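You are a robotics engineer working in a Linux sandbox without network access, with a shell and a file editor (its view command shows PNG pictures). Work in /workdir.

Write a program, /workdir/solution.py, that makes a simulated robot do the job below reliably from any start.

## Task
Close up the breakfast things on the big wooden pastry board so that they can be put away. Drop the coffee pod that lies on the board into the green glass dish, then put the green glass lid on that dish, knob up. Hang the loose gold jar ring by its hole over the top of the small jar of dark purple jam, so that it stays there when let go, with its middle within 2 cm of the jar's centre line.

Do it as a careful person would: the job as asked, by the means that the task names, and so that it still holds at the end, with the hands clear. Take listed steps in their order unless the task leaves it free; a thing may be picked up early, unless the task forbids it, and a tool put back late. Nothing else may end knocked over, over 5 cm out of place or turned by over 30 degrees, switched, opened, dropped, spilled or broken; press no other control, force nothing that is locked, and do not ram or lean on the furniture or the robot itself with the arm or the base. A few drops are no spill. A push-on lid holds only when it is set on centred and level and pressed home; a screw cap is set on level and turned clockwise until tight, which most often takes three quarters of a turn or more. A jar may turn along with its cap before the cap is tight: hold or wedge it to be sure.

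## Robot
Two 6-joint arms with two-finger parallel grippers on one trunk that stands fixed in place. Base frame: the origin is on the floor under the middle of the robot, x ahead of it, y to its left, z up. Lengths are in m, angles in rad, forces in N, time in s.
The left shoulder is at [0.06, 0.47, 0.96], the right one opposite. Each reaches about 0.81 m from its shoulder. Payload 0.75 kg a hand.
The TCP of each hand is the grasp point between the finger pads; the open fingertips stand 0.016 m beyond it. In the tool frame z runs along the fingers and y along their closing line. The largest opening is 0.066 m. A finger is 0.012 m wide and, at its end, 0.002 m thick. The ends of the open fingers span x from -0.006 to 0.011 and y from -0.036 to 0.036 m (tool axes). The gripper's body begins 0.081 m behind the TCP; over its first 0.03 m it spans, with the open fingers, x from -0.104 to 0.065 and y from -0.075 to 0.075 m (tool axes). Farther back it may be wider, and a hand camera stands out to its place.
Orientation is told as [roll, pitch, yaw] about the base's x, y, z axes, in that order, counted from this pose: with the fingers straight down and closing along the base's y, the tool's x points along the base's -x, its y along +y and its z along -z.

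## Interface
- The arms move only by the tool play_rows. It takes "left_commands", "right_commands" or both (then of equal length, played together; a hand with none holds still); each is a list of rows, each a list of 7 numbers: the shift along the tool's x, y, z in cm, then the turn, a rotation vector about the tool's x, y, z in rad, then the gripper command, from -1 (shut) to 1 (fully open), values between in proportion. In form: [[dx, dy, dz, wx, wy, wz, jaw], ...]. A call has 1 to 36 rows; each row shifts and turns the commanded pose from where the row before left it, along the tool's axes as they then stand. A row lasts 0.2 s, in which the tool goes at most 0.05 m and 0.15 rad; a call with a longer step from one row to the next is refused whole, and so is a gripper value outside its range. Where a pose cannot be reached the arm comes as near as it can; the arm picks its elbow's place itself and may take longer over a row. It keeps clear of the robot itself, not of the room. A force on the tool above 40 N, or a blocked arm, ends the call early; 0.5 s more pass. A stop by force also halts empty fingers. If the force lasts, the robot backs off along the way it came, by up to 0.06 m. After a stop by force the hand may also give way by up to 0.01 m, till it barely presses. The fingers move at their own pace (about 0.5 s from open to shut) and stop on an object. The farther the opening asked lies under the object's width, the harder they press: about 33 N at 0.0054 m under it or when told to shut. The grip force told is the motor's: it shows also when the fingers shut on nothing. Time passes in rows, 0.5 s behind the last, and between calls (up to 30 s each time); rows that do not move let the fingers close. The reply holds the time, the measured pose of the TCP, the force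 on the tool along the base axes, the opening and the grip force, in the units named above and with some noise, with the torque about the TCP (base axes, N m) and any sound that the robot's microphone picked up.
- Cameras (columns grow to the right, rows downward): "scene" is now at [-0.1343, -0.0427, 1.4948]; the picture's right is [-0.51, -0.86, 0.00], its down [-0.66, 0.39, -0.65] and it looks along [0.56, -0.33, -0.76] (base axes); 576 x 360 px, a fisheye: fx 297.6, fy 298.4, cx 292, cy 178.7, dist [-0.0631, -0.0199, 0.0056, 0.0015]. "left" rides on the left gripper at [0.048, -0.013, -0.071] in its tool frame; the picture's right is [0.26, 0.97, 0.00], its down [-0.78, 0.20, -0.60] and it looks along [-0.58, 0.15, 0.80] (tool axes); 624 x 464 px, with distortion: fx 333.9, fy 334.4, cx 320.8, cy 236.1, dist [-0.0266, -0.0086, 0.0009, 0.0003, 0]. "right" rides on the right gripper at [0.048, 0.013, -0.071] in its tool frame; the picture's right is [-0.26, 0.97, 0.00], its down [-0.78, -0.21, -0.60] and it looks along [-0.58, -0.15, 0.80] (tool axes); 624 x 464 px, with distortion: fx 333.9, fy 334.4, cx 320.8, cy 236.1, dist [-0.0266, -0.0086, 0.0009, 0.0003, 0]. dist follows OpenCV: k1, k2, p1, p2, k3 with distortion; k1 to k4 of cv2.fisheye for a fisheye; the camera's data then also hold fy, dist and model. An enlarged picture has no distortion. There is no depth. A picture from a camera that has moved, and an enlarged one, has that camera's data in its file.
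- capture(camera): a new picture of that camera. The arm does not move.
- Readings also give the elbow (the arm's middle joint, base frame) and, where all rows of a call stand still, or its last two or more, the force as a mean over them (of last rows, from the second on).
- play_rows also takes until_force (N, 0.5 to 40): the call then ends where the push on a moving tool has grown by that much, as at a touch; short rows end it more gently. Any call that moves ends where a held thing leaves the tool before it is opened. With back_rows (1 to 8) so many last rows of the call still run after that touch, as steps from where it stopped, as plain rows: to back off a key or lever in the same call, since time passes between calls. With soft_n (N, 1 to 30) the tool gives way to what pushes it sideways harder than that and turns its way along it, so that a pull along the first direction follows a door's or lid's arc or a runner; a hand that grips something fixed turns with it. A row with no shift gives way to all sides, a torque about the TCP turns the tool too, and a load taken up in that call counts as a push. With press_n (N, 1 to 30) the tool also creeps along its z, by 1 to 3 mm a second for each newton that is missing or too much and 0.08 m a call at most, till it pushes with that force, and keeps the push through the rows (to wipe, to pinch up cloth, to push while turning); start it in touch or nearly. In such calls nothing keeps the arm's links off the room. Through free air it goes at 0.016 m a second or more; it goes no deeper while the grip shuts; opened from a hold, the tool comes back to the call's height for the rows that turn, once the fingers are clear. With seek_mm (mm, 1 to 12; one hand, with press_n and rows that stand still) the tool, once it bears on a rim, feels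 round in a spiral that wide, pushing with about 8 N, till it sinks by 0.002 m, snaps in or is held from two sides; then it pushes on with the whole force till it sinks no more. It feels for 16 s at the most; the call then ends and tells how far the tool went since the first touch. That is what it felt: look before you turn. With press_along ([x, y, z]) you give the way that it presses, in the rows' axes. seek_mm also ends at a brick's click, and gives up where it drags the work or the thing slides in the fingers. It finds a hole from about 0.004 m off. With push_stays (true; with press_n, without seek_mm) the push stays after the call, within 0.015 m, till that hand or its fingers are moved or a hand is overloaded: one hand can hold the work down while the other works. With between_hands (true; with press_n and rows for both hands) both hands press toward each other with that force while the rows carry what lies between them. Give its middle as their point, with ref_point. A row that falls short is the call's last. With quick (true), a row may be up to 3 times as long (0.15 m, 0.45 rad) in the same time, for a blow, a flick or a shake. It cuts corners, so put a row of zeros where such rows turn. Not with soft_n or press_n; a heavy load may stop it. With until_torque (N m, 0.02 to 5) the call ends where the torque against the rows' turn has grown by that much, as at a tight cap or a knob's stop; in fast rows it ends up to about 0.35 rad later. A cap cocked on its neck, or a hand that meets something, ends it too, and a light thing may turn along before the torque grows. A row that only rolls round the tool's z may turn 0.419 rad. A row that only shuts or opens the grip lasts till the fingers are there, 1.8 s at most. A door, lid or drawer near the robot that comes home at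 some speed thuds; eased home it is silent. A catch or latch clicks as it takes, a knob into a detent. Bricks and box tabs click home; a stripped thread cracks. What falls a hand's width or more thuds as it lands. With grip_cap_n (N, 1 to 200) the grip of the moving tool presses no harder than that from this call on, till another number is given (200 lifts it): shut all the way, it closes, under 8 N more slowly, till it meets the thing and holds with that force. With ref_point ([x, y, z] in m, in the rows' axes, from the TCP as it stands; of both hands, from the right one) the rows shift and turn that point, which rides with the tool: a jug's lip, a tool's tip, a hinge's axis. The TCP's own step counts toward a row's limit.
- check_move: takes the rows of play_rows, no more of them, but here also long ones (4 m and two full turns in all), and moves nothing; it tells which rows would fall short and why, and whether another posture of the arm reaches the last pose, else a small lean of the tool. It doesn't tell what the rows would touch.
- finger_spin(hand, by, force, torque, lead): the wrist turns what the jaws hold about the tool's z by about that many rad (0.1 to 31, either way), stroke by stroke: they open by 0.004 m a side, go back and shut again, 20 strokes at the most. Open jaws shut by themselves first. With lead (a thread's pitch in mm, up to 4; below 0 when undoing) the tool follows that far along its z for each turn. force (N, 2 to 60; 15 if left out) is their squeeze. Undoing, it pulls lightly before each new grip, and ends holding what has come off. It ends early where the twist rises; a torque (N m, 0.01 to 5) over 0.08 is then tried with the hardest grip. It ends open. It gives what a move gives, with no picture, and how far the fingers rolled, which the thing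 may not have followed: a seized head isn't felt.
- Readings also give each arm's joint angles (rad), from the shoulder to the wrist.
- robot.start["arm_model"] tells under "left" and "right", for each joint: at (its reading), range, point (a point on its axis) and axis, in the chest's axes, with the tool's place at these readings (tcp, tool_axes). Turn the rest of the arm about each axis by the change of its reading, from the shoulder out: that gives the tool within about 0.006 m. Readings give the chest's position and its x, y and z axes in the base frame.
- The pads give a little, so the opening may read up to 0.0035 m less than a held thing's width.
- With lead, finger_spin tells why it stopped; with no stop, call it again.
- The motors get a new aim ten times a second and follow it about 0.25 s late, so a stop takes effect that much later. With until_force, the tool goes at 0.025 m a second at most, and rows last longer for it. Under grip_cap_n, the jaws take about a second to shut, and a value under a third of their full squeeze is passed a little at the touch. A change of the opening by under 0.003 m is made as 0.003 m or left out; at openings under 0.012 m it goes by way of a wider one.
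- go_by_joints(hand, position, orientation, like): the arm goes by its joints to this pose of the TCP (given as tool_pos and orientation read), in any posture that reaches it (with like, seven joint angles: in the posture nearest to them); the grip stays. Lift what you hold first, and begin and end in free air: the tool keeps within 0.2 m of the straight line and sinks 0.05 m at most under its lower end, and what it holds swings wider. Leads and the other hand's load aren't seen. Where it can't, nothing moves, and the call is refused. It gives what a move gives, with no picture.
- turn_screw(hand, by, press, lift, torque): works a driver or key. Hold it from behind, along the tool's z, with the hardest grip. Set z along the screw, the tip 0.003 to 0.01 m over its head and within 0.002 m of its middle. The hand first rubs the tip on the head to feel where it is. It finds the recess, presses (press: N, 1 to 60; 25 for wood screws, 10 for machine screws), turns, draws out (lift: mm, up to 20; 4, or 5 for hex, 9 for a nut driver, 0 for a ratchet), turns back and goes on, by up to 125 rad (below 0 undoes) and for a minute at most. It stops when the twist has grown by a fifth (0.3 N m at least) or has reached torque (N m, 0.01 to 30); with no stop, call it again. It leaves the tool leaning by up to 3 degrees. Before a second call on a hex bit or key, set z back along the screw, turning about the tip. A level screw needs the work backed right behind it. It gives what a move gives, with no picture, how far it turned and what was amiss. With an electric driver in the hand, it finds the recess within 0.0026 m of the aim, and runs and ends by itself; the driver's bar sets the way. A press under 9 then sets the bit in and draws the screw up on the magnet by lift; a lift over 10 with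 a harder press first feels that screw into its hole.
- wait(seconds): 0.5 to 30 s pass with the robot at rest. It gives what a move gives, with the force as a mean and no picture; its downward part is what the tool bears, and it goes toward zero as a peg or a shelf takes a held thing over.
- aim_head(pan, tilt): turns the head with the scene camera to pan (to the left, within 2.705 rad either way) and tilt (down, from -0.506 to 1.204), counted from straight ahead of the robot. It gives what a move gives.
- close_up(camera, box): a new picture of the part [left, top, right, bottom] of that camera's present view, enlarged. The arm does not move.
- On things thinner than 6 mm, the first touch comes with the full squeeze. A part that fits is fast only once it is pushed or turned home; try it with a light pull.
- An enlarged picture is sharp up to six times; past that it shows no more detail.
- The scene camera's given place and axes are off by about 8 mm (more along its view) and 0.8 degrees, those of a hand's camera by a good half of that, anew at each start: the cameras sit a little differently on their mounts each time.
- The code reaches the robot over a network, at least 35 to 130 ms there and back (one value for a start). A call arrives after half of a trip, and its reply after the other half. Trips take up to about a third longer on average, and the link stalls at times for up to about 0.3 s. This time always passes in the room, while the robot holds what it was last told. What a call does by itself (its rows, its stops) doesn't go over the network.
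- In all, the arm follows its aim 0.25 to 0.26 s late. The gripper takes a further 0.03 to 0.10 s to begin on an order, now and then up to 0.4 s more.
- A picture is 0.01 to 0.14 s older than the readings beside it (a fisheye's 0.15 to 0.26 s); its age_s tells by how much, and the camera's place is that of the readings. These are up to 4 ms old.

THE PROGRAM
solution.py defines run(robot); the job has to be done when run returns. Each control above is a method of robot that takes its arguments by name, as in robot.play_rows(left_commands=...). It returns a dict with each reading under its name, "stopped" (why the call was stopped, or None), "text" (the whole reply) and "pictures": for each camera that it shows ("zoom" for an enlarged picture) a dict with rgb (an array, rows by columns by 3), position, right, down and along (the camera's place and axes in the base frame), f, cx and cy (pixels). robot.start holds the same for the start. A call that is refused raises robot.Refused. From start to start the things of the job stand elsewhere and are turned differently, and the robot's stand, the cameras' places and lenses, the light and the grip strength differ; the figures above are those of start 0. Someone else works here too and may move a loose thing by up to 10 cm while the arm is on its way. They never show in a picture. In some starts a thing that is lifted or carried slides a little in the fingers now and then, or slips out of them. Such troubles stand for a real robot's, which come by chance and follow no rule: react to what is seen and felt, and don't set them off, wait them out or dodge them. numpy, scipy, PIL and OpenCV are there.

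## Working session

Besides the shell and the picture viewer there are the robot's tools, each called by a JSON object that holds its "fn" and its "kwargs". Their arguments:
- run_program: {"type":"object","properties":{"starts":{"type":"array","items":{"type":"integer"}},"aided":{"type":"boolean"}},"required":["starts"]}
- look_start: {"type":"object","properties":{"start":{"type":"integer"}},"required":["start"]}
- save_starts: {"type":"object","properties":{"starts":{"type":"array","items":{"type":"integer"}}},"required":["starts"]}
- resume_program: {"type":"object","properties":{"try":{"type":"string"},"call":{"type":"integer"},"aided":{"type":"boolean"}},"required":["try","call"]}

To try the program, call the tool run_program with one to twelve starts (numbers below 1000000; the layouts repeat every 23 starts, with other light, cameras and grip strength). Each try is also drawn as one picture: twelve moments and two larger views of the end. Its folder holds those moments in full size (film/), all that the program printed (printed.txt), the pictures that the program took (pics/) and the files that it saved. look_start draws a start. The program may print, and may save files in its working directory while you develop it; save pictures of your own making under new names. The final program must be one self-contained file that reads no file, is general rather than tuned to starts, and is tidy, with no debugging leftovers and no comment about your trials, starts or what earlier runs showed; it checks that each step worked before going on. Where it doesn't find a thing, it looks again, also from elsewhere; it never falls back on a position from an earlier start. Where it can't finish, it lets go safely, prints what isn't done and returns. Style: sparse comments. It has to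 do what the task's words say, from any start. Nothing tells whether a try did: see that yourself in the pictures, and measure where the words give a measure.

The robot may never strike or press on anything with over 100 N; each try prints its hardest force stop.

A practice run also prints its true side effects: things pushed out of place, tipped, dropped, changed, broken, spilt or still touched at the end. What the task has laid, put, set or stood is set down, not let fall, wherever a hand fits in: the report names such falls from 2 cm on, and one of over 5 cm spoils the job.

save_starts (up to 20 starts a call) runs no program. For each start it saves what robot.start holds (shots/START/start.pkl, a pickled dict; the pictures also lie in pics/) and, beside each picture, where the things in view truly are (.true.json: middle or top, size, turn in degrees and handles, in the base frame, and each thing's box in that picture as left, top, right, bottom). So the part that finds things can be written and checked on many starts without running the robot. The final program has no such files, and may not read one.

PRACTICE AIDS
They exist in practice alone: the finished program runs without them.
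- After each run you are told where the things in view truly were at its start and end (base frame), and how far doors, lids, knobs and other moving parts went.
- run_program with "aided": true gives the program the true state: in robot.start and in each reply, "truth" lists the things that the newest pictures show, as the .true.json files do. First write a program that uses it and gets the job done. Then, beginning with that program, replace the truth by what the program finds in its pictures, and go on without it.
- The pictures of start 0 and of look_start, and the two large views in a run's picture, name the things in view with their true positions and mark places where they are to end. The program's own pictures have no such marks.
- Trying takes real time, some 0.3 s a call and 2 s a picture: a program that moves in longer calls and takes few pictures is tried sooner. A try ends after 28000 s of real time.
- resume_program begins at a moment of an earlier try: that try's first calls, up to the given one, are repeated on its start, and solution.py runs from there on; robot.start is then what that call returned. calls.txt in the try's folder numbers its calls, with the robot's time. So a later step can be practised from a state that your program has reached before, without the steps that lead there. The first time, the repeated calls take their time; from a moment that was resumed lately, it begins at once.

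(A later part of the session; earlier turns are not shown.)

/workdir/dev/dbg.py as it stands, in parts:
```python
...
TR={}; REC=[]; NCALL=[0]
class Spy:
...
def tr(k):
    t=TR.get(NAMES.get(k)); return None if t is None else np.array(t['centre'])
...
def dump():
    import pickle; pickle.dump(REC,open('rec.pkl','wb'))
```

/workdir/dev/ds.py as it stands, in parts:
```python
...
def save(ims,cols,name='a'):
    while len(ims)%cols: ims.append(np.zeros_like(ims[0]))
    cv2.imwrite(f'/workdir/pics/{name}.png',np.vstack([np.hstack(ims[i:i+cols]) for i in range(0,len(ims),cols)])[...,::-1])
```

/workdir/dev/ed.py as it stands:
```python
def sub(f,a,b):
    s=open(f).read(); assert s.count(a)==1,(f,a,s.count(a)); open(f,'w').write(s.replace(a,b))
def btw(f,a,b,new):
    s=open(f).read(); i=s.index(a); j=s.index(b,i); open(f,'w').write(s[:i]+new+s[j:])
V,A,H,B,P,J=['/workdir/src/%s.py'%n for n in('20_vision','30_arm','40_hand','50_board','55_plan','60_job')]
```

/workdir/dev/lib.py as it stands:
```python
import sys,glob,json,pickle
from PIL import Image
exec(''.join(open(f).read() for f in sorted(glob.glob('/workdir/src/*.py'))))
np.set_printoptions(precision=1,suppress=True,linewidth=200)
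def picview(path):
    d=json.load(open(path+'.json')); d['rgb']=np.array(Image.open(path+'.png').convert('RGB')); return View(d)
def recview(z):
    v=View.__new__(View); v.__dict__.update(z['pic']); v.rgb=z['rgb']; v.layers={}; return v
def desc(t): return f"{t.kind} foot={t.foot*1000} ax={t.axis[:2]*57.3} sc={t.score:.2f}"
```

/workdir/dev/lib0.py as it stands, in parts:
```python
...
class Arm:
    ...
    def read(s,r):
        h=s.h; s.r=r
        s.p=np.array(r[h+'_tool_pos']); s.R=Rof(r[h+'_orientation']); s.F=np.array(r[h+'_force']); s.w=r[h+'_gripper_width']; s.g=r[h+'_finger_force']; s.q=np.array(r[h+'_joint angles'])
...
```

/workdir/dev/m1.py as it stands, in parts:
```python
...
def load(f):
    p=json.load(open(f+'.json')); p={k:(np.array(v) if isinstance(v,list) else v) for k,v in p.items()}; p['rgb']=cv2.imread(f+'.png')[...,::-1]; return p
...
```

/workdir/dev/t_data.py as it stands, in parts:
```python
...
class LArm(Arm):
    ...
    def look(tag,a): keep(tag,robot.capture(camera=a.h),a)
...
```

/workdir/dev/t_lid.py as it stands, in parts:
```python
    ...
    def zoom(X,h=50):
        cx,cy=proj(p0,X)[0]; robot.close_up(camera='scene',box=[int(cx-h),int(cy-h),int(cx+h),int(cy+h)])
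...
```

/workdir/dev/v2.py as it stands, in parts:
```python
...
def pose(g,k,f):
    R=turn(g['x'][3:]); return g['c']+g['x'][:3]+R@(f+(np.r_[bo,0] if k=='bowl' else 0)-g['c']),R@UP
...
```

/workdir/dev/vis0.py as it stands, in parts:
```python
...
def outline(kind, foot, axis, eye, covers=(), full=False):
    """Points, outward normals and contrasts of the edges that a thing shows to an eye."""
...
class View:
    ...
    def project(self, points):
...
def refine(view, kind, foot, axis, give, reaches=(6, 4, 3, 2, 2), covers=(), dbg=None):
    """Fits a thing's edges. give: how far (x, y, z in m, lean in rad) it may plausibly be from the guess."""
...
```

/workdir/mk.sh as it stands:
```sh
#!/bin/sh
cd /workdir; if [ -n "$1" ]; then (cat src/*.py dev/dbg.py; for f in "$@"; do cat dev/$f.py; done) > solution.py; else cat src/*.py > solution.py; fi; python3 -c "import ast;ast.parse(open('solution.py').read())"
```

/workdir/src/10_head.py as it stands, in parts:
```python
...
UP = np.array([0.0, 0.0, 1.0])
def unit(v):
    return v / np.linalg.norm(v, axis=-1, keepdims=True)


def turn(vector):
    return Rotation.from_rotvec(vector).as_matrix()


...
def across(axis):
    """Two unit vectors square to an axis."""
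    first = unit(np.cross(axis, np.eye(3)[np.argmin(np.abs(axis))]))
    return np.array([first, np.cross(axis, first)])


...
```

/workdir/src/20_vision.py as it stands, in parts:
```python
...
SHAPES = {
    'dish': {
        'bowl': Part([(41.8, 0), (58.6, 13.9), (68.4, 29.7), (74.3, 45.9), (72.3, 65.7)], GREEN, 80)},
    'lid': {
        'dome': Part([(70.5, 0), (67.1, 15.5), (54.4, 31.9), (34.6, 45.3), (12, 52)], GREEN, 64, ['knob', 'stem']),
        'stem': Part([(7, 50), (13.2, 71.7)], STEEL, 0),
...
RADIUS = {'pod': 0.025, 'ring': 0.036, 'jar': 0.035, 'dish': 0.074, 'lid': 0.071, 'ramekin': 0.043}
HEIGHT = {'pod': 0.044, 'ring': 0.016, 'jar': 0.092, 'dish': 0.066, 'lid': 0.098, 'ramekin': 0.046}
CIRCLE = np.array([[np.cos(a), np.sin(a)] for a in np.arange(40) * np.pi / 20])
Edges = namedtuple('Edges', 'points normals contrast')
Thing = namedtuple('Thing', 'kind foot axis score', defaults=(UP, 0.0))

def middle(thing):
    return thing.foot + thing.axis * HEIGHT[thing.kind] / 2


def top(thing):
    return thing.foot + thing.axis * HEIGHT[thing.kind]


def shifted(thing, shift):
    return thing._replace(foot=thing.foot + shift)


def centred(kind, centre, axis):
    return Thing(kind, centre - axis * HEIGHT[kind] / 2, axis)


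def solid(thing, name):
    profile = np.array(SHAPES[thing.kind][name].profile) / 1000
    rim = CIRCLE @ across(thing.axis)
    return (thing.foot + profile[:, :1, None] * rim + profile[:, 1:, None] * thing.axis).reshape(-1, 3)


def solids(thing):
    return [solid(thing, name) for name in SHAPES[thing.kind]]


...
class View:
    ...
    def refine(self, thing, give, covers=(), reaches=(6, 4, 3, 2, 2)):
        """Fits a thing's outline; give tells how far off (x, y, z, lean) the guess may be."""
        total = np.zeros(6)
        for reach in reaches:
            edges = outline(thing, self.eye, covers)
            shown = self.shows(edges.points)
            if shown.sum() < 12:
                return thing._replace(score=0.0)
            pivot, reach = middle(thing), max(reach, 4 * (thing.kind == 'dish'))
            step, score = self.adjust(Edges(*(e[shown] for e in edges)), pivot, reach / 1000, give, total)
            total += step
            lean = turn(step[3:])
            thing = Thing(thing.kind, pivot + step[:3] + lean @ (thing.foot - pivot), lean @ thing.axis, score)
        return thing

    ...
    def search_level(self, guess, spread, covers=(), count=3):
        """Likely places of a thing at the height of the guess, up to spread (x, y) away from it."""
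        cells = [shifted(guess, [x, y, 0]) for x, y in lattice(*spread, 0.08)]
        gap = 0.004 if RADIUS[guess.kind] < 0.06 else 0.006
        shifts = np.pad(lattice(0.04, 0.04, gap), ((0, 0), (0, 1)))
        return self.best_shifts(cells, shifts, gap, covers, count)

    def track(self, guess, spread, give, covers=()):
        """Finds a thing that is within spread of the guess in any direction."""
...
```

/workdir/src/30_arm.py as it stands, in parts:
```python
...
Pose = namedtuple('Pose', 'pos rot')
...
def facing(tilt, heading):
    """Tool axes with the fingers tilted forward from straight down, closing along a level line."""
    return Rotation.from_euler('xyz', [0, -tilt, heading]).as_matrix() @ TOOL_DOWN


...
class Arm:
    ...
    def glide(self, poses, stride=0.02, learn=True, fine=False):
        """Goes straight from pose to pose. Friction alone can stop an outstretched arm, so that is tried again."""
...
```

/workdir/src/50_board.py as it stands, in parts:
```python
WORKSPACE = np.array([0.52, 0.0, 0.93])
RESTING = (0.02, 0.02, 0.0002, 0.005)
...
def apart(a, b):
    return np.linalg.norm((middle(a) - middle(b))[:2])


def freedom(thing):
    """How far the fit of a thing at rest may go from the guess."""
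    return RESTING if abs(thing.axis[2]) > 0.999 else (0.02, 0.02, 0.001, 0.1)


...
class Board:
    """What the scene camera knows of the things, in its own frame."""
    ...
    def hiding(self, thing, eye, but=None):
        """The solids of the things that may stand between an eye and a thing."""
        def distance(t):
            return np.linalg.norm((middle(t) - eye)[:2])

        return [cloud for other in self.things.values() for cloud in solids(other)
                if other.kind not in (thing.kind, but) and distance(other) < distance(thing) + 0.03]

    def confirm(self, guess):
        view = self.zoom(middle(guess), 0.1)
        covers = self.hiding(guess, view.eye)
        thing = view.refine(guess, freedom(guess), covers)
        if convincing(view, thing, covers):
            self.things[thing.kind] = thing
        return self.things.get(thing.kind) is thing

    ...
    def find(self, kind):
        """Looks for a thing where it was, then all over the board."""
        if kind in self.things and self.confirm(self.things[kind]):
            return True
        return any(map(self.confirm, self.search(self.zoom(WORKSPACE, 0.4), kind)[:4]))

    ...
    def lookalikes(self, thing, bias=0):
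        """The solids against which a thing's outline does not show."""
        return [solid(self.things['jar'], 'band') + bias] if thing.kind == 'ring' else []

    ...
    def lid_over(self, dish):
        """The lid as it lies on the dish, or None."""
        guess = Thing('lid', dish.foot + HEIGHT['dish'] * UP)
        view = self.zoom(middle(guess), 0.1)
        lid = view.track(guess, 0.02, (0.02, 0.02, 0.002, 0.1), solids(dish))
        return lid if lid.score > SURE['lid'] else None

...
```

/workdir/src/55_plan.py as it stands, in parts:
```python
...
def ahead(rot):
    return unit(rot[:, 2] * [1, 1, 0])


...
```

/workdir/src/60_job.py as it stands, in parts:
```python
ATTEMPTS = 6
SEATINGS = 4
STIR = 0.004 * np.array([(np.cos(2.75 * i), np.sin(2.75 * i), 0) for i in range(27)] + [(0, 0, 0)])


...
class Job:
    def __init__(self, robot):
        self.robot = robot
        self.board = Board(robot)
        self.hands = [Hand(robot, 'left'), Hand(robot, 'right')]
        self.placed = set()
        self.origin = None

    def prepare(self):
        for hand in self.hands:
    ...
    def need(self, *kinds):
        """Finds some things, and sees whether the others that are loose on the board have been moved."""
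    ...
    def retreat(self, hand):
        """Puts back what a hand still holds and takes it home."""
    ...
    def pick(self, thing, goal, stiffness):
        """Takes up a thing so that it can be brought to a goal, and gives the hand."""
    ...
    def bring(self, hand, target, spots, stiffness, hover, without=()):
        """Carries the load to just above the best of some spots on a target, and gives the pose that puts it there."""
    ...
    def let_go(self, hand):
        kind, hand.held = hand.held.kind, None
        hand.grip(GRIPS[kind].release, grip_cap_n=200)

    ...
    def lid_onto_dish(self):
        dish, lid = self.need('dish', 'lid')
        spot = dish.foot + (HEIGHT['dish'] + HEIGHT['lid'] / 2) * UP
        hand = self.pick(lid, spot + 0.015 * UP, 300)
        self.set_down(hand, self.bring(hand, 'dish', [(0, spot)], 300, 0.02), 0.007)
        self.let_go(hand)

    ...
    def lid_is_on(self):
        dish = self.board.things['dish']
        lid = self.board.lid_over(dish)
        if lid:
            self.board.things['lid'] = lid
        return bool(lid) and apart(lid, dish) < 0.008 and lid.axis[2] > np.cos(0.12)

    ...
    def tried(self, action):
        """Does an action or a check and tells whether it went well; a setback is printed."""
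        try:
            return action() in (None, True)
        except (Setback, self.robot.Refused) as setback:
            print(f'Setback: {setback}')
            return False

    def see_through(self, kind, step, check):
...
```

```bash
cd /workdir; python3 - <<'E'
exec(open('/workdir/dev/ed.py').read())
# lid
sub(B,"""        view = self.zoom(middle(guess), 0.1)
        lid = view.track(guess, 0.02, (0.02, 0.02, 0.002, 0.1), solids(dish))
""","""        view, covers = self.zoom(middle(guess), 0.1), solids(dish)
        lid = view.refine(view.search_level(guess, (0, 0), covers, 1)[0], (*RESTING[:3], 0.01), covers)
""")
sub(J,"""        spot = dish.foot + (HEIGHT['dish'] + HEIGHT['lid'] / 2) * UP
""","""        spot = top(dish) + [LID_SAG, 0, HEIGHT['lid'] / 2]
""")
sub(J,"SEATINGS = 4\n","SEATINGS = 4\nLID_SAG = 0.003\n")
sub(J,"""        self.origin = None
""","""        self.origin = None
        self.lid_slack = 0.004
""")
sub(J,"""        dish = self.board.things['dish']
        lid = self.board.lid_over(dish)
""","""        \"\"\"A lid that sits off centre is set on anew, with a little more slack each time.\"\"\"
        self.lid_slack = min(self.lid_slack + 0.002, 0.012)
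        dish = self.board.things['dish']
        lid = self.board.lid_over(dish)
""")
sub(J,"apart(lid, dish) < 0.008","apart(lid, dish) < self.lid_slack")
# flipped
sub(V,"'kind foot axis score', defaults=(UP, 0.0))","'kind foot axis score flipped', defaults=(UP, 0.0, False))")
sub(V,"""    profile = np.array(SHAPES[thing.kind][name].profile) / 1000
    rim = CIRCLE @ across(thing.axis)
    return (thing.foot + profile[:, :1, None] * rim + profile[:, 1:, None] * thing.axis).reshape(-1, 3)
""","""    profile = np.array(SHAPES[thing.kind][name].profile) / 1000
    base, axis = (top(thing), -thing.axis) if thing.flipped else (thing.foot, thing.axis)
    return (base + profile[:, :1, None] * (CIRCLE @ across(axis)) + profile[:, 1:, None] * axis).reshape(-1, 3)
""")
sub(V,"""            thing = Thing(thing.kind, pivot + step[:3] + lean @ (thing.foot - pivot), lean @ thing.axis, score)
""","""            foot = pivot + step[:3] + lean @ (thing.foot - pivot)
            thing = thing._replace(foot=foot, axis=lean @ thing.axis, score=score)
""")
E
cat > dev/t_drop.py <<'E'
import sys,pickle
def snap(v): return dict(rgb=v.rgb,pic={k:x for k,x in v.__dict__.items() if k not in('layers','rgb')})
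def run(robot):
    global VERB
    OUT=sys.stdout; sys.stdout=open('log.txt','w'); VERB=False
    rng=np.random.default_rng(); D=[]
    job=Job(Spy(robot)); job.prepare(); b=job.board
    job.see_through('lid',job.lid_onto_dish,job.lid_is_on)
    print('lid',((tr('lid')-tr('dish'))*1000).round(),round(job.lid_slack*1000),end='; ',file=OUT)
    for n in range(4):
        try:
            jar,ring=b.things['jar'],b.things['ring']
            spot = top(jar) + HEIGHT['ring'] / 2 * UP
            hand = job.pick(ring, spot + 0.04 * UP, 150)
            p=job.bring(hand, 'jar', [(0, spot)], 300, 0.035, ['jar'])
            off=np.append(rng.normal(0,0.014,2)+[-0.01,-0.02],0)
            hand.glide([Pose(hand.pose.pos+off,turn(0.25*ahead(p.rot))@hand.pose.rot)]); job.let_go(hand); job.robot.wait(seconds=2)
        except Setback as e:
            print(str(e)[:40],end='; ',file=OUT)
            for h in job.hands: job.tried(lambda: job.retreat(h))
            if not job.tried(lambda: bool(job.need('jar','ring'))) or 'room' in str(e): break
            continue
        job.retreat(hand); TR.pop('jar ring')
        v=b.zoom(WORKSPACE,0.4); b.find('jar'); rec=dict(over=snap(v),wide=snap(b.wide),things={k:tuple(t) for k,t in b.things.items()},level=b.level)
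        if tr('ring') is None:
            h=job.hands[1]; h.glide([Pose(np.array([0.5, -0.3, 1.2]), facing(0.5, 1))], 0.03); rec['side']=snap(h.look()); h.glide([h.home],0.03)
        if tr('ring') is None: print('lost',file=OUT); break
        sh=middle(b.things['jar'])-tr('jar'); c=tr('ring')+sh
        rec.update(near=snap(b.zoom(c,0.1)),truth=dict(TR),c=c); D.append(rec); pickle.dump(D,open('drops.pkl','wb'))
        t=TR['jar ring']; print(((tr('ring')-tr('jar'))*1000+[0,0,46]).round(),t['tilt'],end='; ',file=OUT); print(t)
        if tr('ring')[2]>0.946: break
        g=Thing('ring',np.append(c[:2],b.level),flipped=t['tilt']>90); b.things['ring']=g
        if not b.confirm(g): print('unconfirmed',end=' ',file=OUT)
    sys.stdout=OUT
E
./mk.sh t_drop
```

```text
(no output)
```

{"fn": "run_program", "kwargs": {"starts": [0,1,2,3,4,5,6,7,8,9], "aided": true}}

```text
start 0: the program ran to its end; ended at 153 s after 145 calls; force stops 0; side effects: none; picture: runs/066_start0/film.png
truly, at the start (base frame, m): coffee pod middle [0.485, 0.135, 0.956], turned 0.0 degrees; candy dish middle [0.505, -0.085, 0.967], turned 0.0 degrees; candy dish lid middle [0.505, -0.235, 0.983], turned 0.0 degrees; jar ring middle [0.487, 0.04, 0.942], turned 0.0 degrees; preserve jar middle [0.58, 0.03, 0.98], turned 0.0 degrees
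truly, at the end (base frame, m): 
truly, parts that move: island top drawer slides from 0 (shut) to 410 (open) mm: 0 at the start, 0 to 0 on the way, 0 at the end
lid [ 4.  1. 82.] 10; lost

start 1: the program ran to its end; ended at 80 s after 81 calls; force stops 0; side effects: none; picture: runs/066_start1/film.png
truly, at the start (base frame, m): coffee pod middle [0.421, 0.135, 0.956], turned 0.0 degrees; candy dish middle [0.441, -0.085, 0.967], turned 0.0 degrees; candy dish lid middle [0.441, -0.235, 0.983], turned 0.0 degrees; jar ring middle [0.423, 0.04, 0.942], turned 0.0 degrees; preserve jar middle [0.516, 0.03, 0.98], turned 0.0 degrees; ramekin middle [0.511, 0.145, 0.957], turned 0.0 degrees
truly, at the end (base frame, m): coffee pod middle [0.421, 0.135, 0.956], turned 0.0 degrees; candy dish middle [0.441, -0.085, 0.967], turned 0.0 degrees; candy dish lid middle [0.444, -0.084, 1.049], turned 40.0 degrees; jar ring middle [0.487, -0.02, 0.967], turned -20.0 degrees; preserve jar middle [0.516, 0.03, 0.98], turned 0.0 degrees; ramekin middle [0.511, 0.145, 0.957], turned 0.0 degrees
truly, parts that move: island top drawer slides from 0 (shut) to 410 (open) mm: 0 at the start, 0 to 0 on the way, 0 at the end
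lid [ 3.  1. 82.] 6; [-29. -50.  33.] 61;

start 2: the program ran to its end; ended at 88 s after 83 calls; force stops 0; side effects: none; picture: runs/066_start2/film.png
truly, at the start (base frame, m): coffee pod middle [0.38, 0.135, 0.956], turned 0.0 degrees; candy dish middle [0.4, -0.085, 0.967], turned 0.0 degrees; candy dish lid middle [0.4, -0.235, 0.983], turned 0.0 degrees; jar ring middle [0.382, 0.04, 0.942], turned 0.0 degrees; preserve jar middle [0.475, 0.03, 0.98], turned 0.0 degrees; ramekin middle [0.47, 0.145, 0.957], turned 0.0 degrees
truly, at the end (base frame, m): coffee pod middle [0.38, 0.135, 0.956], turned 0.0 degrees; candy dish middle [0.4, -0.085, 0.967], turned 0.0 degrees; candy dish lid middle [0.4, -0.084, 1.049], turned 35.0 degrees; jar ring middle [0.463, -0.013, 0.965], turned -19.0 degrees; preserve jar middle [0.475, 0.03, 0.98], turned 0.0 degrees; ramekin middle [0.47, 0.145, 0.957], turned 0.0 degrees
truly, parts that move: island top drawer slides from 0 (shut) to 410 (open) mm: 0 at the start, 0 to 0 on the way, 0 at the end
lid [ 0.  1. 82.] 6; [-12. -43.  31.] 90;

start 3: the program ran to its end; ended at 96 s after 94 calls; force stops 0; side effects: none; picture: runs/066_start3/film.png
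truly, at the start (base frame, m): coffee pod middle [0.441, 0.235, 0.956], turned 0.0 degrees; candy dish middle [0.461, 0.015, 0.967], turned 0.0 degrees; candy dish lid middle [0.461, -0.135, 0.983], turned 0.0 degrees; jar ring middle [0.443, 0.14, 0.942], turned 0.0 degrees; preserve jar middle [0.536, 0.13, 0.98], turned 0.0 degrees; ramekin middle [0.531, 0.245, 0.957], turned 0.0 degrees
truly, at the end (base frame, m): coffee pod middle [0.441, 0.235, 0.956], turned 0.0 degrees; candy dish middle [0.461, 0.015, 0.967], turned 0.0 degrees; candy dish lid middle [0.465, 0.014, 1.049], turned 24.0 degrees; jar ring middle [0.697, 0.005, 0.942], turned 24.0 degrees; preserve jar middle [0.536, 0.13, 0.98], turned 0.0 degrees; ramekin middle [0.531, 0.245, 0.957], turned 0.0 degrees
truly, parts that move: island top drawer slides from 0 (shut) to 410 (open) mm: 0 at the start, 0 to 0 on the way, 0 at the end
lid [ 4. -1. 82.] 6; [ 161. -125.    8.] 0; there is no room to take the ring;

start 4: the program ran to its end; ended at 205 s after 189 calls; force stops 0; side effects: jar band was dropped, not set down; picture: runs/066_start4/film.png
truly, at the start (base frame, m): coffee pod middle [0.459, 0.135, 0.956], turned 0.0 degrees; candy dish middle [0.479, -0.085, 0.967], turned 0.0 degrees; candy dish lid middle [0.479, -0.235, 0.983], turned 0.0 degrees; jar ring middle [0.461, 0.04, 0.942], turned 0.0 degrees; preserve jar middle [0.554, 0.03, 0.98], turned 0.0 degrees; ramekin middle [0.549, 0.145, 0.957], turned 0.0 degrees
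truly, at the end (base frame, m): coffee pod middle [0.459, 0.135, 0.956], turned 0.0 degrees; candy dish middle [0.479, -0.085, 0.967], turned 0.0 degrees; candy dish lid middle [0.483, -0.084, 1.049], turned 38.0 degrees; jar ring middle [0.618, -0.075, 0.942], turned 65.0 degrees; preserve jar middle [0.559, 0.032, 0.98], turned -2.0 degrees
truly, parts that move: island top drawer slides from 0 (shut) to 410 (open) mm: 0 at the start, 0 to 0 on the way, 0 at the end
lid [ 4.  1. 82.] 6; [  81. -169.    8.] 0; [-71.  -5.   8.] 0; the jar has been moved; [  59. -107.    8.] 0; unconfirmed

start 5: the program ran to its end; ended at 79 s after 81 calls; force stops 0; side effects: jar band was dropped, not set down; picture: runs/066_start5/film.png
truly, at the start (base frame, m): coffee pod middle [0.38, 0.185, 0.956], turned 0.0 degrees; candy dish middle [0.4, -0.035, 0.967], turned 0.0 degrees; candy dish lid middle [0.4, -0.185, 0.983], turned 0.0 degrees; jar ring middle [0.382, 0.09, 0.942], turned 0.0 degrees; preserve jar middle [0.475, 0.08, 0.98], turned 0.0 degrees; ramekin middle [0.47, 0.195, 0.957], turned 0.0 degrees
truly, at the end (base frame, m): coffee pod middle [0.38, 0.185, 0.956], turned 0.0 degrees; candy dish middle [0.4, -0.035, 0.967], turned 0.0 degrees; candy dish lid middle [0.402, -0.035, 1.049], turned 32.0 degrees; jar ring middle [0.466, 0.029, 0.965], turned -27.0 degrees; preserve jar middle [0.475, 0.08, 0.98], turned 0.0 degrees; ramekin middle [0.47, 0.195, 0.957], turned 0.0 degrees
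truly, parts that move: island top drawer slides from 0 (shut) to 410 (open) mm: 0 at the start, 0 to 0 on the way, 0 at the end
lid [ 2.  1. 82.] 6; [ -9. -51.  31.] 90;

start 6: the program ran to its end; ended at 74 s after 81 calls; force stops 0; side effects: jar band was dropped, not set down; picture: runs/066_start6/film.png
truly, at the start (base frame, m): coffee pod middle [0.389, 0.235, 0.956], turned 0.0 degrees; candy dish middle [0.409, 0.015, 0.967], turned 0.0 degrees; candy dish lid middle [0.409, -0.135, 0.983], turned 0.0 degrees; jar ring middle [0.391, 0.14, 0.942], turned 0.0 degrees; preserve jar middle [0.484, 0.13, 0.98], turned 0.0 degrees; ramekin middle [0.479, 0.245, 0.957], turned 0.0 degrees
truly, at the end (base frame, m): coffee pod middle [0.389, 0.235, 0.956], turned 0.0 degrees; candy dish middle [0.409, 0.015, 0.967], turned 0.0 degrees; candy dish lid middle [0.409, 0.016, 1.049], turned 38.0 degrees; jar ring middle [0.491, 0.074, 0.966], turned -51.0 degrees; preserve jar middle [0.484, 0.13, 0.98], turned 0.0 degrees; ramekin middle [0.479, 0.245, 0.957], turned 0.0 degrees
truly, parts that move: island top drawer slides from 0 (shut) to 410 (open) mm: 0 at the start, 0 to 0 on the way, 0 at the end
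lid [ 0.  1. 82.] 6; [  7. -56.  32.] 69;

start 7: the program ran to its end; ended at 160 s after 152 calls; force stops 0; side effects: jar band was dropped, not set down; picture: runs/066_start7/film.png
truly, at the start (base frame, m): coffee pod middle [0.394, 0.135, 0.956], turned 0.0 degrees; candy dish middle [0.414, -0.085, 0.967], turned 0.0 degrees; candy dish lid middle [0.414, -0.235, 0.983], turned 0.0 degrees; jar ring middle [0.396, 0.04, 0.942], turned 0.0 degrees; preserve jar middle [0.489, 0.03, 0.98], turned 0.0 degrees; ramekin middle [0.484, 0.145, 0.957], turned 0.0 degrees
truly, at the end (base frame, m): coffee pod middle [0.394, 0.135, 0.956], turned 0.0 degrees; candy dish middle [0.414, -0.085, 0.967], turned 0.0 degrees; candy dish lid middle [0.414, -0.083, 1.049], turned 35.0 degrees; jar ring middle [0.526, -0.046, 0.966], turned -32.0 degrees; preserve jar middle [0.506, 0.022, 0.98], turned 0.0 degrees; ramekin middle [0.484, 0.145, 0.957], turned 0.0 degrees
truly, parts that move: island top drawer slides from 0 (shut) to 410 (open) mm: 0 at the start, 0 to 0 on the way, 0 at the end
lid [ 0.  2. 82.] 6; [-69.  17.   8.] 0; the ring has slid to the ends of the fin; [ 20. -68.  32.] 90;

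start 8: the program ran to its end; ended at 82 s after 86 calls; force stops 0; side effects: jar band was dropped, not set down; picture: runs/066_start8/film.png
truly, at the start (base frame, m): coffee pod middle [0.457, 0.235, 0.956], turned 0.0 degrees; candy dish middle [0.477, 0.015, 0.967], turned 0.0 degrees; candy dish lid middle [0.477, -0.135, 0.983], turned 0.0 degrees; jar ring middle [0.459, 0.14, 0.942], turned 0.0 degrees; preserve jar middle [0.552, 0.13, 0.98], turned 0.0 degrees; ramekin middle [0.547, 0.245, 0.957], turned 0.0 degrees
truly, at the end (base frame, m): coffee pod middle [0.457, 0.235, 0.956], turned 0.0 degrees; candy dish middle [0.477, 0.015, 0.967], turned 0.0 degrees; candy dish lid middle [0.48, 0.016, 1.049], turned 39.0 degrees; jar ring middle [0.51, 0.119, 0.968], turned -68.0 degrees; preserve jar middle [0.552, 0.13, 0.98], turned 0.0 degrees; ramekin middle [0.547, 0.245, 0.957], turned 0.0 degrees
truly, parts that move: island top drawer slides from 0 (shut) to 410 (open) mm: 0 at the start, 0 to 0 on the way, 0 at the end
lid [ 3.  1. 82.] 6; [-42. -11.  34.] 90;

start 9: the program ran to its end; ended at 154 s after 151 calls; force stops 2, the hardest at 40 N; side effects: none; picture: runs/066_start9/film.png
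truly, at the start (base frame, m): coffee pod middle [0.475, 0.185, 0.956], turned 0.0 degrees; candy dish middle [0.495, -0.035, 0.967], turned 0.0 degrees; candy dish lid middle [0.495, -0.185, 0.983], turned 0.0 degrees; jar ring middle [0.477, 0.09, 0.942], turned 0.0 degrees; preserve jar middle [0.57, 0.08, 0.98], turned 0.0 degrees; ramekin middle [0.565, 0.195, 0.957], turned 0.0 degrees
truly, at the end (base frame, m): coffee pod middle [0.473, 0.198, 0.956], turned 1.0 degrees; candy dish middle [0.495, -0.035, 0.967], turned 0.0 degrees; candy dish lid middle [0.498, -0.037, 1.049], turned 26.0 degrees; jar ring middle [0.66, 0.019, 0.942], turned -112.0 degrees; preserve jar middle [0.57, 0.08, 0.98], turned 0.0 degrees; ramekin middle [0.565, 0.195, 0.957], turned 0.0 degrees
truly, parts that move: island top drawer slides from 0 (shut) to 410 (open) mm: 0 at the start, 0 to 0 on the way, 0 at the end
lid [ 3. -2. 82.] 6; [-84.  54.   8.] 0; [113.  60.   8.] 0; [ 90. -61.   8.] 180; there is no room to take the ring;
```

```bash
cd /workdir; sed -i 's/LID_SAG = 0.003/LID_SAG = 0.002/' src/60_job.py; cat runs/066_start0/log.txt | cut -c1-200; grep -h "name" runs/066_start[12]/log.txt | cut -c1-600; python3 - <<'E'
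exec(open('/workdir/dev/lib.py').read())
ims=[]
for f in sorted(glob.glob('runs/066*/drops.pkl')):
    for r in pickle.load(open(f,'rb')):
        if r['truth']['jar ring']['tilt']>0 or f[-11]=='4':
            ims.append(Image.fromarray(r['near']['rgb']).resize((260,260))); print(f[-11],r['near']['rgb'].shape,r['over']['rgb'].shape,end=' ')
W=Image.new('RGB',(1300,520))
for i,m in enumerate(ims[:10]): W.paste(m,(260*(i%5),260*(i//5)))
W.save('/tmp/m.png')
E
```

```text
  !! 38 play_rows stopped in row 4 (right hand): the held thing left the tool; the commanded pose is now the
Setback: the right arm was stopped: stopped in row 4 (right hand): the held thing left the tool; the commanded pose is now the measured one
  !! 68 play_rows stopped in row 6 (right hand): the held thing left the tool; the commanded pose is now the
Setback: the right arm was stopped: stopped in row 6 (right hand): the held thing left the tool; the commanded pose is now the measured one
      F 128 left [-23.6, 14.7, -8.5] [0.599, 0.0576, 1.0701] [-0.012, -0.887, -0.834] [0.595, 0.654, 0.0, 0.799, 0.267, 0.836, -0.335]
      F 129 left [27.9, -18.6, 7.7] [0.5984, 0.0576, 1.0717] [-0.009, -0.892, -0.84] [0.595, 0.649, 0.0, 0.808, 0.271, 0.829, -0.342]
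      F 134 left [24.7, -18.7, 7.0] [0.5922, 0.0478, 1.0794] [0.398, -0.862, -1.159] [0.677, 0.611, 0.0, 0.866, -0.03, 0.738, -0.284]
{'name': 'jar ring', 'centre': [0.487, -0.02, 0.967], 'size': [0.069, 0.071, 0.016], 'yaw': -20.0, 'tilt': 61, 'foot_top_z': [0.921, 1.014]}
{'name': 'jar ring', 'centre': [0.463, -0.013, 0.965], 'size': [0.069, 0.071, 0.016], 'yaw': -19.0, 'tilt': 90, 'foot_top_z': [0.919, 1.011]}
1 (576, 576, 3) (576, 576, 3) 2 (576, 576, 3) (576, 576, 3) 4 (576, 576, 3) (576, 576, 3) 4 (576, 576, 3) (576, 576, 3) 4 (576, 576, 3) (576, 576, 3) 5 (576, 576, 3) (576, 576, 3) 6 (576, 576, 3) (576, 576, 3) 7 (576, 576, 3) (576, 576, 3) 8 (576, 576, 3) (576, 576, 3) 9 (576, 576, 3) (576, 576, 3) 
```

View /tmp/m.png

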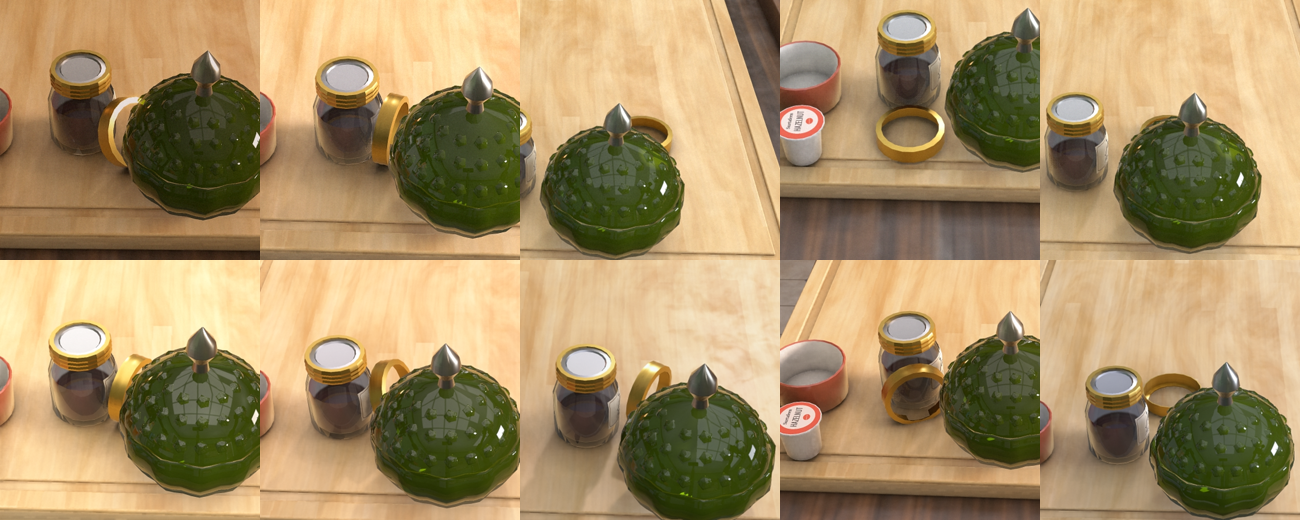

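```bash
cd /workdir; cat > /tmp/edge.py <<'E'
exec(open('/workdir/dev/lib.py').read())
import time
def rest(b,axis,flipped=False):
    h=RADIUS['ring']*0.92*np.linalg.norm(axis[:2])+HEIGHT['ring']/2*abs(axis[2])
    return centred('ring',np.append(b.things['jar'].foot[:2]+[0,-0.04],b.level+h),axis)._replace(flipped=flipped)
ims=[]
for f in sorted(glob.glob('runs/066*/drops.pkl')):
    for r in pickle.load(open(f,'rb')):
        b=Board(None); b.things={k:Thing(*t) for k,t in r['things'].items() if k!='ring'}; b.level=r['level']
        v=recview(r['over']); near=recview(r['near']); t0=time.time()
        G={'up':[rest(b,UP)],'fl':[rest(b,UP,True)],'ed':[rest(b,unit(np.append(a,z)),fl) for a in CIRCLE[::2] for z,fl in((0,False),(0.5,False),(0.5,True))]}
        out=[];best=None
        for k,gs in G.items():
            cov=b.hiding(shifted(gs[0],[0.1,0,0]),v.eye,'jar')+b.lookalikes(gs[0])
            c=sorted((c for g in gs for c in v.search_level(g,(0.16,0.16),cov,count=3)),key=lambda c:-c.score)[:8]
            fits=[v.refine(x,freedom(x),b.hiding(x,v.eye)+b.lookalikes(x)) for x in c]
            fits=[near.refine(x,freedom(x),b.hiding(x,v.eye)+b.lookalikes(x)) if np.linalg.norm(middle(x)-r['c'])<0.06 else x for x in fits]
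            x=max(fits,key=lambda x:x.score); best=x if best is None or x.score>best.score else best
            out.append('%s %.2f/%.2f#%d %s %d'%(k,c[0].score,x.score,[y is x for y in fits].index(True),((middle(x)-r['c'])*1000).round().astype(int),np.degrees(np.arccos(x.axis[2]))))
        print(f[-11],r['truth']['jar ring']['tilt'],' | '.join(out),'%.0fs'%(time.time()-t0))
        im=near.rgb.copy()
        for p in near.project(outline(best,near.eye,b.hiding(best,v.eye)).points): cv2.circle(im,tuple(int(q) for q in p),2,(255,0,255),-1)
        ims.append(Image.fromarray(im[130:-130,130:-130]).resize((220,220)))
W=Image.new('RGB',(220*7,440))
for i,m in enumerate(ims[:14]): W.paste(m,(220*(i%7),220*(i//7)))
W.save('/tmp/m.png')
E
python3 /tmp/edge.py
```

```text
1 61 up 0.76/0.17#0 [133  56 -25] 0 | fl 0.67/0.24#0 [130  56 -25] 0 | ed 0.81/0.36#5 [-38   9   0] 64 8s
2 90 up 0.71/0.19#0 [106  48 -23] 0 | fl 0.60/0.22#0 [103  48 -23] 0 | ed 0.83/0.64#2 [-1  0  2] 90 8s
3 0 up 0.73/0.67#1 [-3 -1  0] 0 | fl 0.69/0.60#0 [-5 -1  0] 0 | ed 0.82/0.51#7 [-45  -3  25] 64 8s
4 0 up 0.68/0.63#2 [-4  2  0] 0 | fl 0.63/0.59#1 [-7  2  0] 0 | ed 0.81/0.34#4 [-195   22   25] 49 7s
4 0 up 0.85/0.76#0 [-1  2  0] 0 | fl 0.83/0.65#0 [-2  2  0] 0 | ed 0.83/0.68#2 [-28   0  25] 84 8s
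4 0 up 0.70/0.13#0 [ 51 112   0] 0 | fl 0.64/0.14#0 [ 48 112   0] 0 | ed 0.82/0.38#0 [-176  -26   25] 68 8s
5 90 up 0.68/0.19#1 [  7  -9 -23] 0 | fl 0.62/0.15#0 [106  63 -23] 0 | ed 0.81/0.45#5 [-107  -74    2] 66 8s
6 69 up 0.73/0.29#2 [ 35   0 -24] 0 | fl 0.65/0.20#0 [ 90  78 -24] 0 | ed 0.71/0.67#4 [-1  5  1] 70 8s
7 0 up 0.73/0.79#0 [-1  0  0] 0 | fl 0.70/0.67#0 [-3  0  0] 0 | ed 0.80/0.69#5 [-26  -2  25] 91 7s
7 90 up 0.69/0.27#1 [ 23 -14 -24] 0 | fl 0.63/0.32#1 [ 17 -14 -24] 0 | ed 0.88/0.37#0 [-156  -45    1] 69 8s
8 90 up 0.73/0.54#1 [ 25  10 -26] 0 | fl 0.79/0.62#0 [ 23   9 -26] 0 | ed 0.87/0.79#6 [-1  2 -1] 87 8s
9 0 up 0.88/0.84#0 [ 2 -1  0] 0 | fl 0.81/0.70#0 [ 0 -2  0] 0 | ed 0.75/0.72#0 [-27  -7  25] 82 9s
9 0 up 0.77/0.76#0 [0 0 0] 0 | fl 0.73/0.65#0 [-3 -1  0] 0 | ed 0.81/0.77#0 [-37  -8  25] 67 9s
9 180 up 0.68/0.59#0 [1 1 0] 0 | fl 0.77/0.76#0 [-2  0  0] 0 | ed 0.69/0.31#7 [-115   14   25] 92 9s
```

View /tmp/m.png

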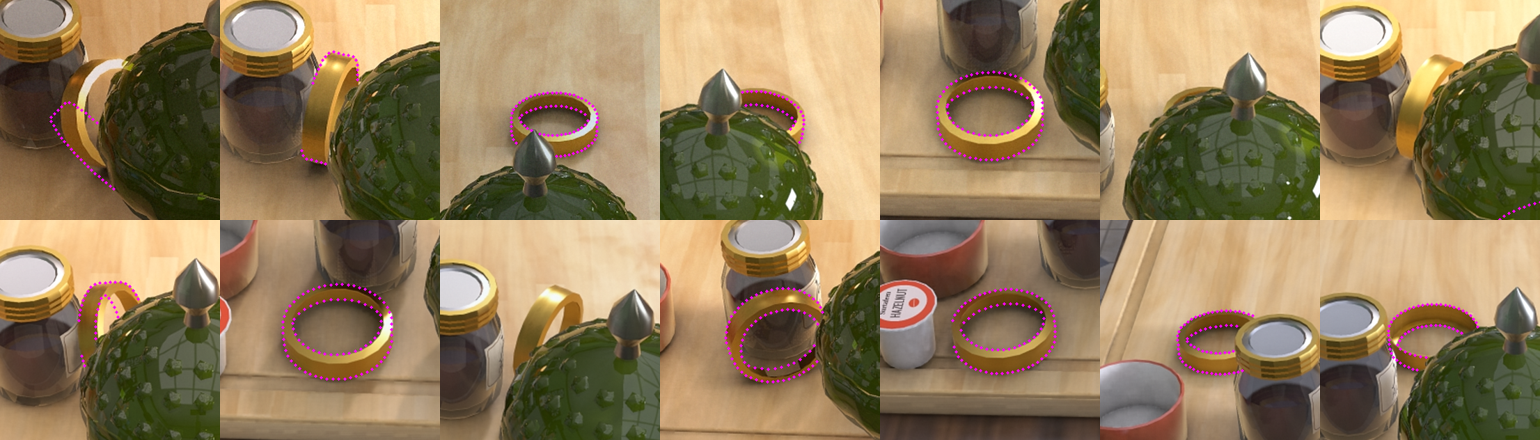

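```bash
cd /workdir; cat > /tmp/sl.py <<'E'
exec(open('/workdir/dev/lib.py').read())
for d in sorted(glob.glob('/workdir/runs/05[3-9]*')+glob.glob('/workdir/runs/06[01]*')):
    try: R=pickle.load(open(d+'/rec.pkl','rb'))
    except: continue
    out=[]
    for z in R:
        if tuple(z['give'])==(0.005,0.005,0.005,0.1):
            g,f=Thing(*z['guess']),Thing(*z['found']); e=(middle(f)-middle(g))*1000
            k=g.kind[0]
            if np.linalg.norm(e)>3: out.append('%s@%d(%d,%d,%d|%d)'%(k,(g.foot[2]-0.934)*1000,*e.round(),np.degrees(np.arccos(min(1,g.axis@f.axis)))))
            else: out.append(k)
    print(d[-11:],' '.join(out))
E
python3 /tmp/sl.py
```

```text
/053_start1 p p@74(-1,2,2|3) l l r@15(2,-4,2|2) r
053_start12 p p l l l@9(-5,-1,1|3) l@94(-3,-4,-1|3) r@18(5,-3,6|5) r
053_start19 p p l@8(3,2,-1|1) l r@18(5,0,1|1) r
/053_start3 p p l l r@23(8,-8,2|8) r
/053_start4 p p l l r@24(7,-4,0|0) r
/053_start6 p p l l r r r@111(-2,3,0|2)
057_start10 p p l l r@17(6,-6,1|0) r
057_start15 p p l l r r r
/057_start2 p p l l r@11(7,-7,1|1) r
/057_start3 p p l l r@22(8,-7,1|2) r
/057_start8 p p l l r@24(11,-6,3|6) r r
/057_start9 p p l@8(2,3,-1|0) l r@20(5,-6,-2|3) r
/058_start0 p p@82(-1,0,-3|1) l l r@16(7,-3,1|0) r
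058_start11 p@17(3,1,-1|1) p l l r r
058_start12 p p l@19(-3,-2,1|4) l r@14(3,-2,2|1) r
058_start13 p p l l r@17(9,-1,1|0) r r@114(1,-3,-1|2)
058_start14 p p l@9(1,4,-1|2) l@82(3,-2,0|3) r r
058_start19 p p@87(4,-3,-1|3) l@5(4,5,-1|4) l@83(5,3,0|1) r r r@138(0,0,-3|2)
/058_start5 p p@59(-1,6,0|1) l l r@20(5,-7,0|0) r
/058_start7 p p l l r@21(5,-5,-2|4) r@126(-2,2,1|0)
060_start12 
/060_start2 
060_start20 
061_start19 p p@86(2,-3,-2|1) l l r@16(5,0,0|3) r@126(2,-2,0|0)
061_start35 p p l@17(-2,3,0|4) l@95(-3,3,0|4) l r@19(6,-6,2|2) r
061_start58 p p l@6(-3,1,0|6) l r@15(6,-6,1|0) r
061_start65 p p l@5(3,2,-1|0) l r@22(5,-6,-1|3) r@127(7,-3,-9|3)
```

```bash
cd /workdir; for s in 100 101 102 104 106 107 111; do echo -n "$s: "; awk '{k=$4=="play_rows"?".":$4=="capture"?"C":$4=="close_up"?"z":$4=="go_by_joints"?"|":"?"; printf k}' runs/065_start$s/calls.txt | awk -F'|' '{for(i=5;i<=NF;i++) printf "%s|", $i; print ""}'; done
```

```text
100: .zzzz..zC..C.C............C...Czzz..Czzzz.zz..........zz....|...|.zzz|
101: .zzzz..zC...C.C......C..Czzz..Czzzz.zz.........zz....|...|.zzz|
102: .zzzz..zC..C.C...C..Czzz..C........|...|.zzzzzz..zC...C.C...C...Czzz..Czzzz...zz..........zz....|...|.zzz|
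104: .zzzz..zC..C.C...C..Czzz...C.......|...|.zzzzzz..zC..C.C.......C..Czzz...Czzzz..zz..........zz....|...|.zzz|
106: .zzzz..zC....C.C......C..Czzz..Czzzz..zz..........zz.Czzz.zz..........zz.Czzz..zz..........zz.Czzz..zz..........zz.Cz.......|...|.zzzzzz....zC..C.C...C..Czzz....C..Czzzz.zz..........zz.Czzz.zz..........zz....|...|.zzz|
107: .zzzzzzzz..zC.....C..C....C...Czz......|.zzzz..zC...C.C.........C..Czzz..Czzzz...zz..........zz.Czzz.zz..........zz.Czzz.zz..........zz.Czzz.zz..........zz....|...|.zzz|
111: .zzzzzzzz..zC...C.C...C...Czz......|.zzzz...zC..C.C......C..Czzz..C..........|...|.zzzzzz..zC..C.C....C..Czzz...C.......|...|.zzzzzz...zC...C.C.........C..Czzz...Czzzz.zz..........zz....|...|.zzz|
```

```bash
cd /workdir; for d in 064_start40 063_start17; do echo $d; sed -e 's/ lead.*room/ room/' -e 's/ jar \[[^]]*\]//' runs/$d/log.txt | grep -v "^ *F [0-9]" | cut -c1-140 | head -12; done; grep -h "^  w " runs/058*/log.txt runs/061*/log.txt | awk '{$1="";print}' | grep " 0.00" | cut -c1-70
```

```text
064_start40
c err [ 1.3 -0.4 -0.4] est [-94.5  13.3 -70.9] tru [-87.  16. -71.] 2 0 room 9.8
c err [-0.7 -0.3 -3.1] est [-0.8 -0.  31.7] tru [ 2.  5. 19.] 5 0 room 8.8
c err [-0.1  0.3 -2.5] est [-0.4  0.5 32.5] tru [ 3.  6. 20.] 5 0 room 8.8
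c err [ 0.9 -0.3 -1. ] est [ 0.8 -0.2 10.9] tru [ 0. -2. 11.] 1 0 room 14.3
  !! 61 play_rows stopped in row 2 (left hand): the held thing left the tool; the commanded pose is now the 
063_start17
  !! 86 play_rows stopped in row 8 (left hand): the held thing left the tool; the commanded pose is now the 
 left [ 58.2 -19.5] 0.0014 held [ 9.8 -31. 15.9] bias [13.1 9.8 -3.6] 
 left [ 51.6 -22.3] 0.0015 held [ 11.1 -30.3 9.8] bias [ 15.1 -2.9 -21
 left [ 57.8 -47.9] 0.0017 held [ 10.9 -30.6 13. ] bias [-13. 0.6 -12.
 left [ 48.8 -20.4] 0.0015 held [ 7.9 -30.7 16.4] bias [ 3.4 -3.5 -12.
 left [ 54.8 -20.1] 0.0015 held [ 12.5 -31.2 9.4] bias [ -2.6 -18.1 -4
 left [ 58.1 -19. ] 0.0014 held [ 14.3 -31.1 9.2] bias [-1. 19.6 0.7] 
 left [ 34.4 -50. ] 0.0018 held [ 3. -31.1 18.8] bias [-11.2 5.9 -4.9]
 left [ 43.1 -52.6] 0.0015 held [ 7.8 -31.3 18.3] bias [ 2.9 -2.3 19.5
 left [ 57.9 -18.9] 0.0014 held [ 13.5 -30.1 13.8] bias [-0. 19.6 0.5]
 left [ 58.4 -48.2] 0.0015 held [ 9.7 -30.9 14.2] bias [-1.1 -0.4 6.8]
 left [ 58.2 -19. ] 0.0015 held [ 13.2 -30.8 9.9] bias [13. -3.5 -0.2]
 left [ 58. -49.] 0.0014 held [ 10. -31.1 15.5] bias [ 2.3 3. -12.2] l
 left [ 58.4 -52.7] 0.0015 held [ 11.8 -30.9 15.2] bias [ 3.8 -6.8 -12
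 left [ 57.8 -18.8] 0.0016 held [ 13.6 -30.3 11.6] bias [12.4 10. -8.7
```

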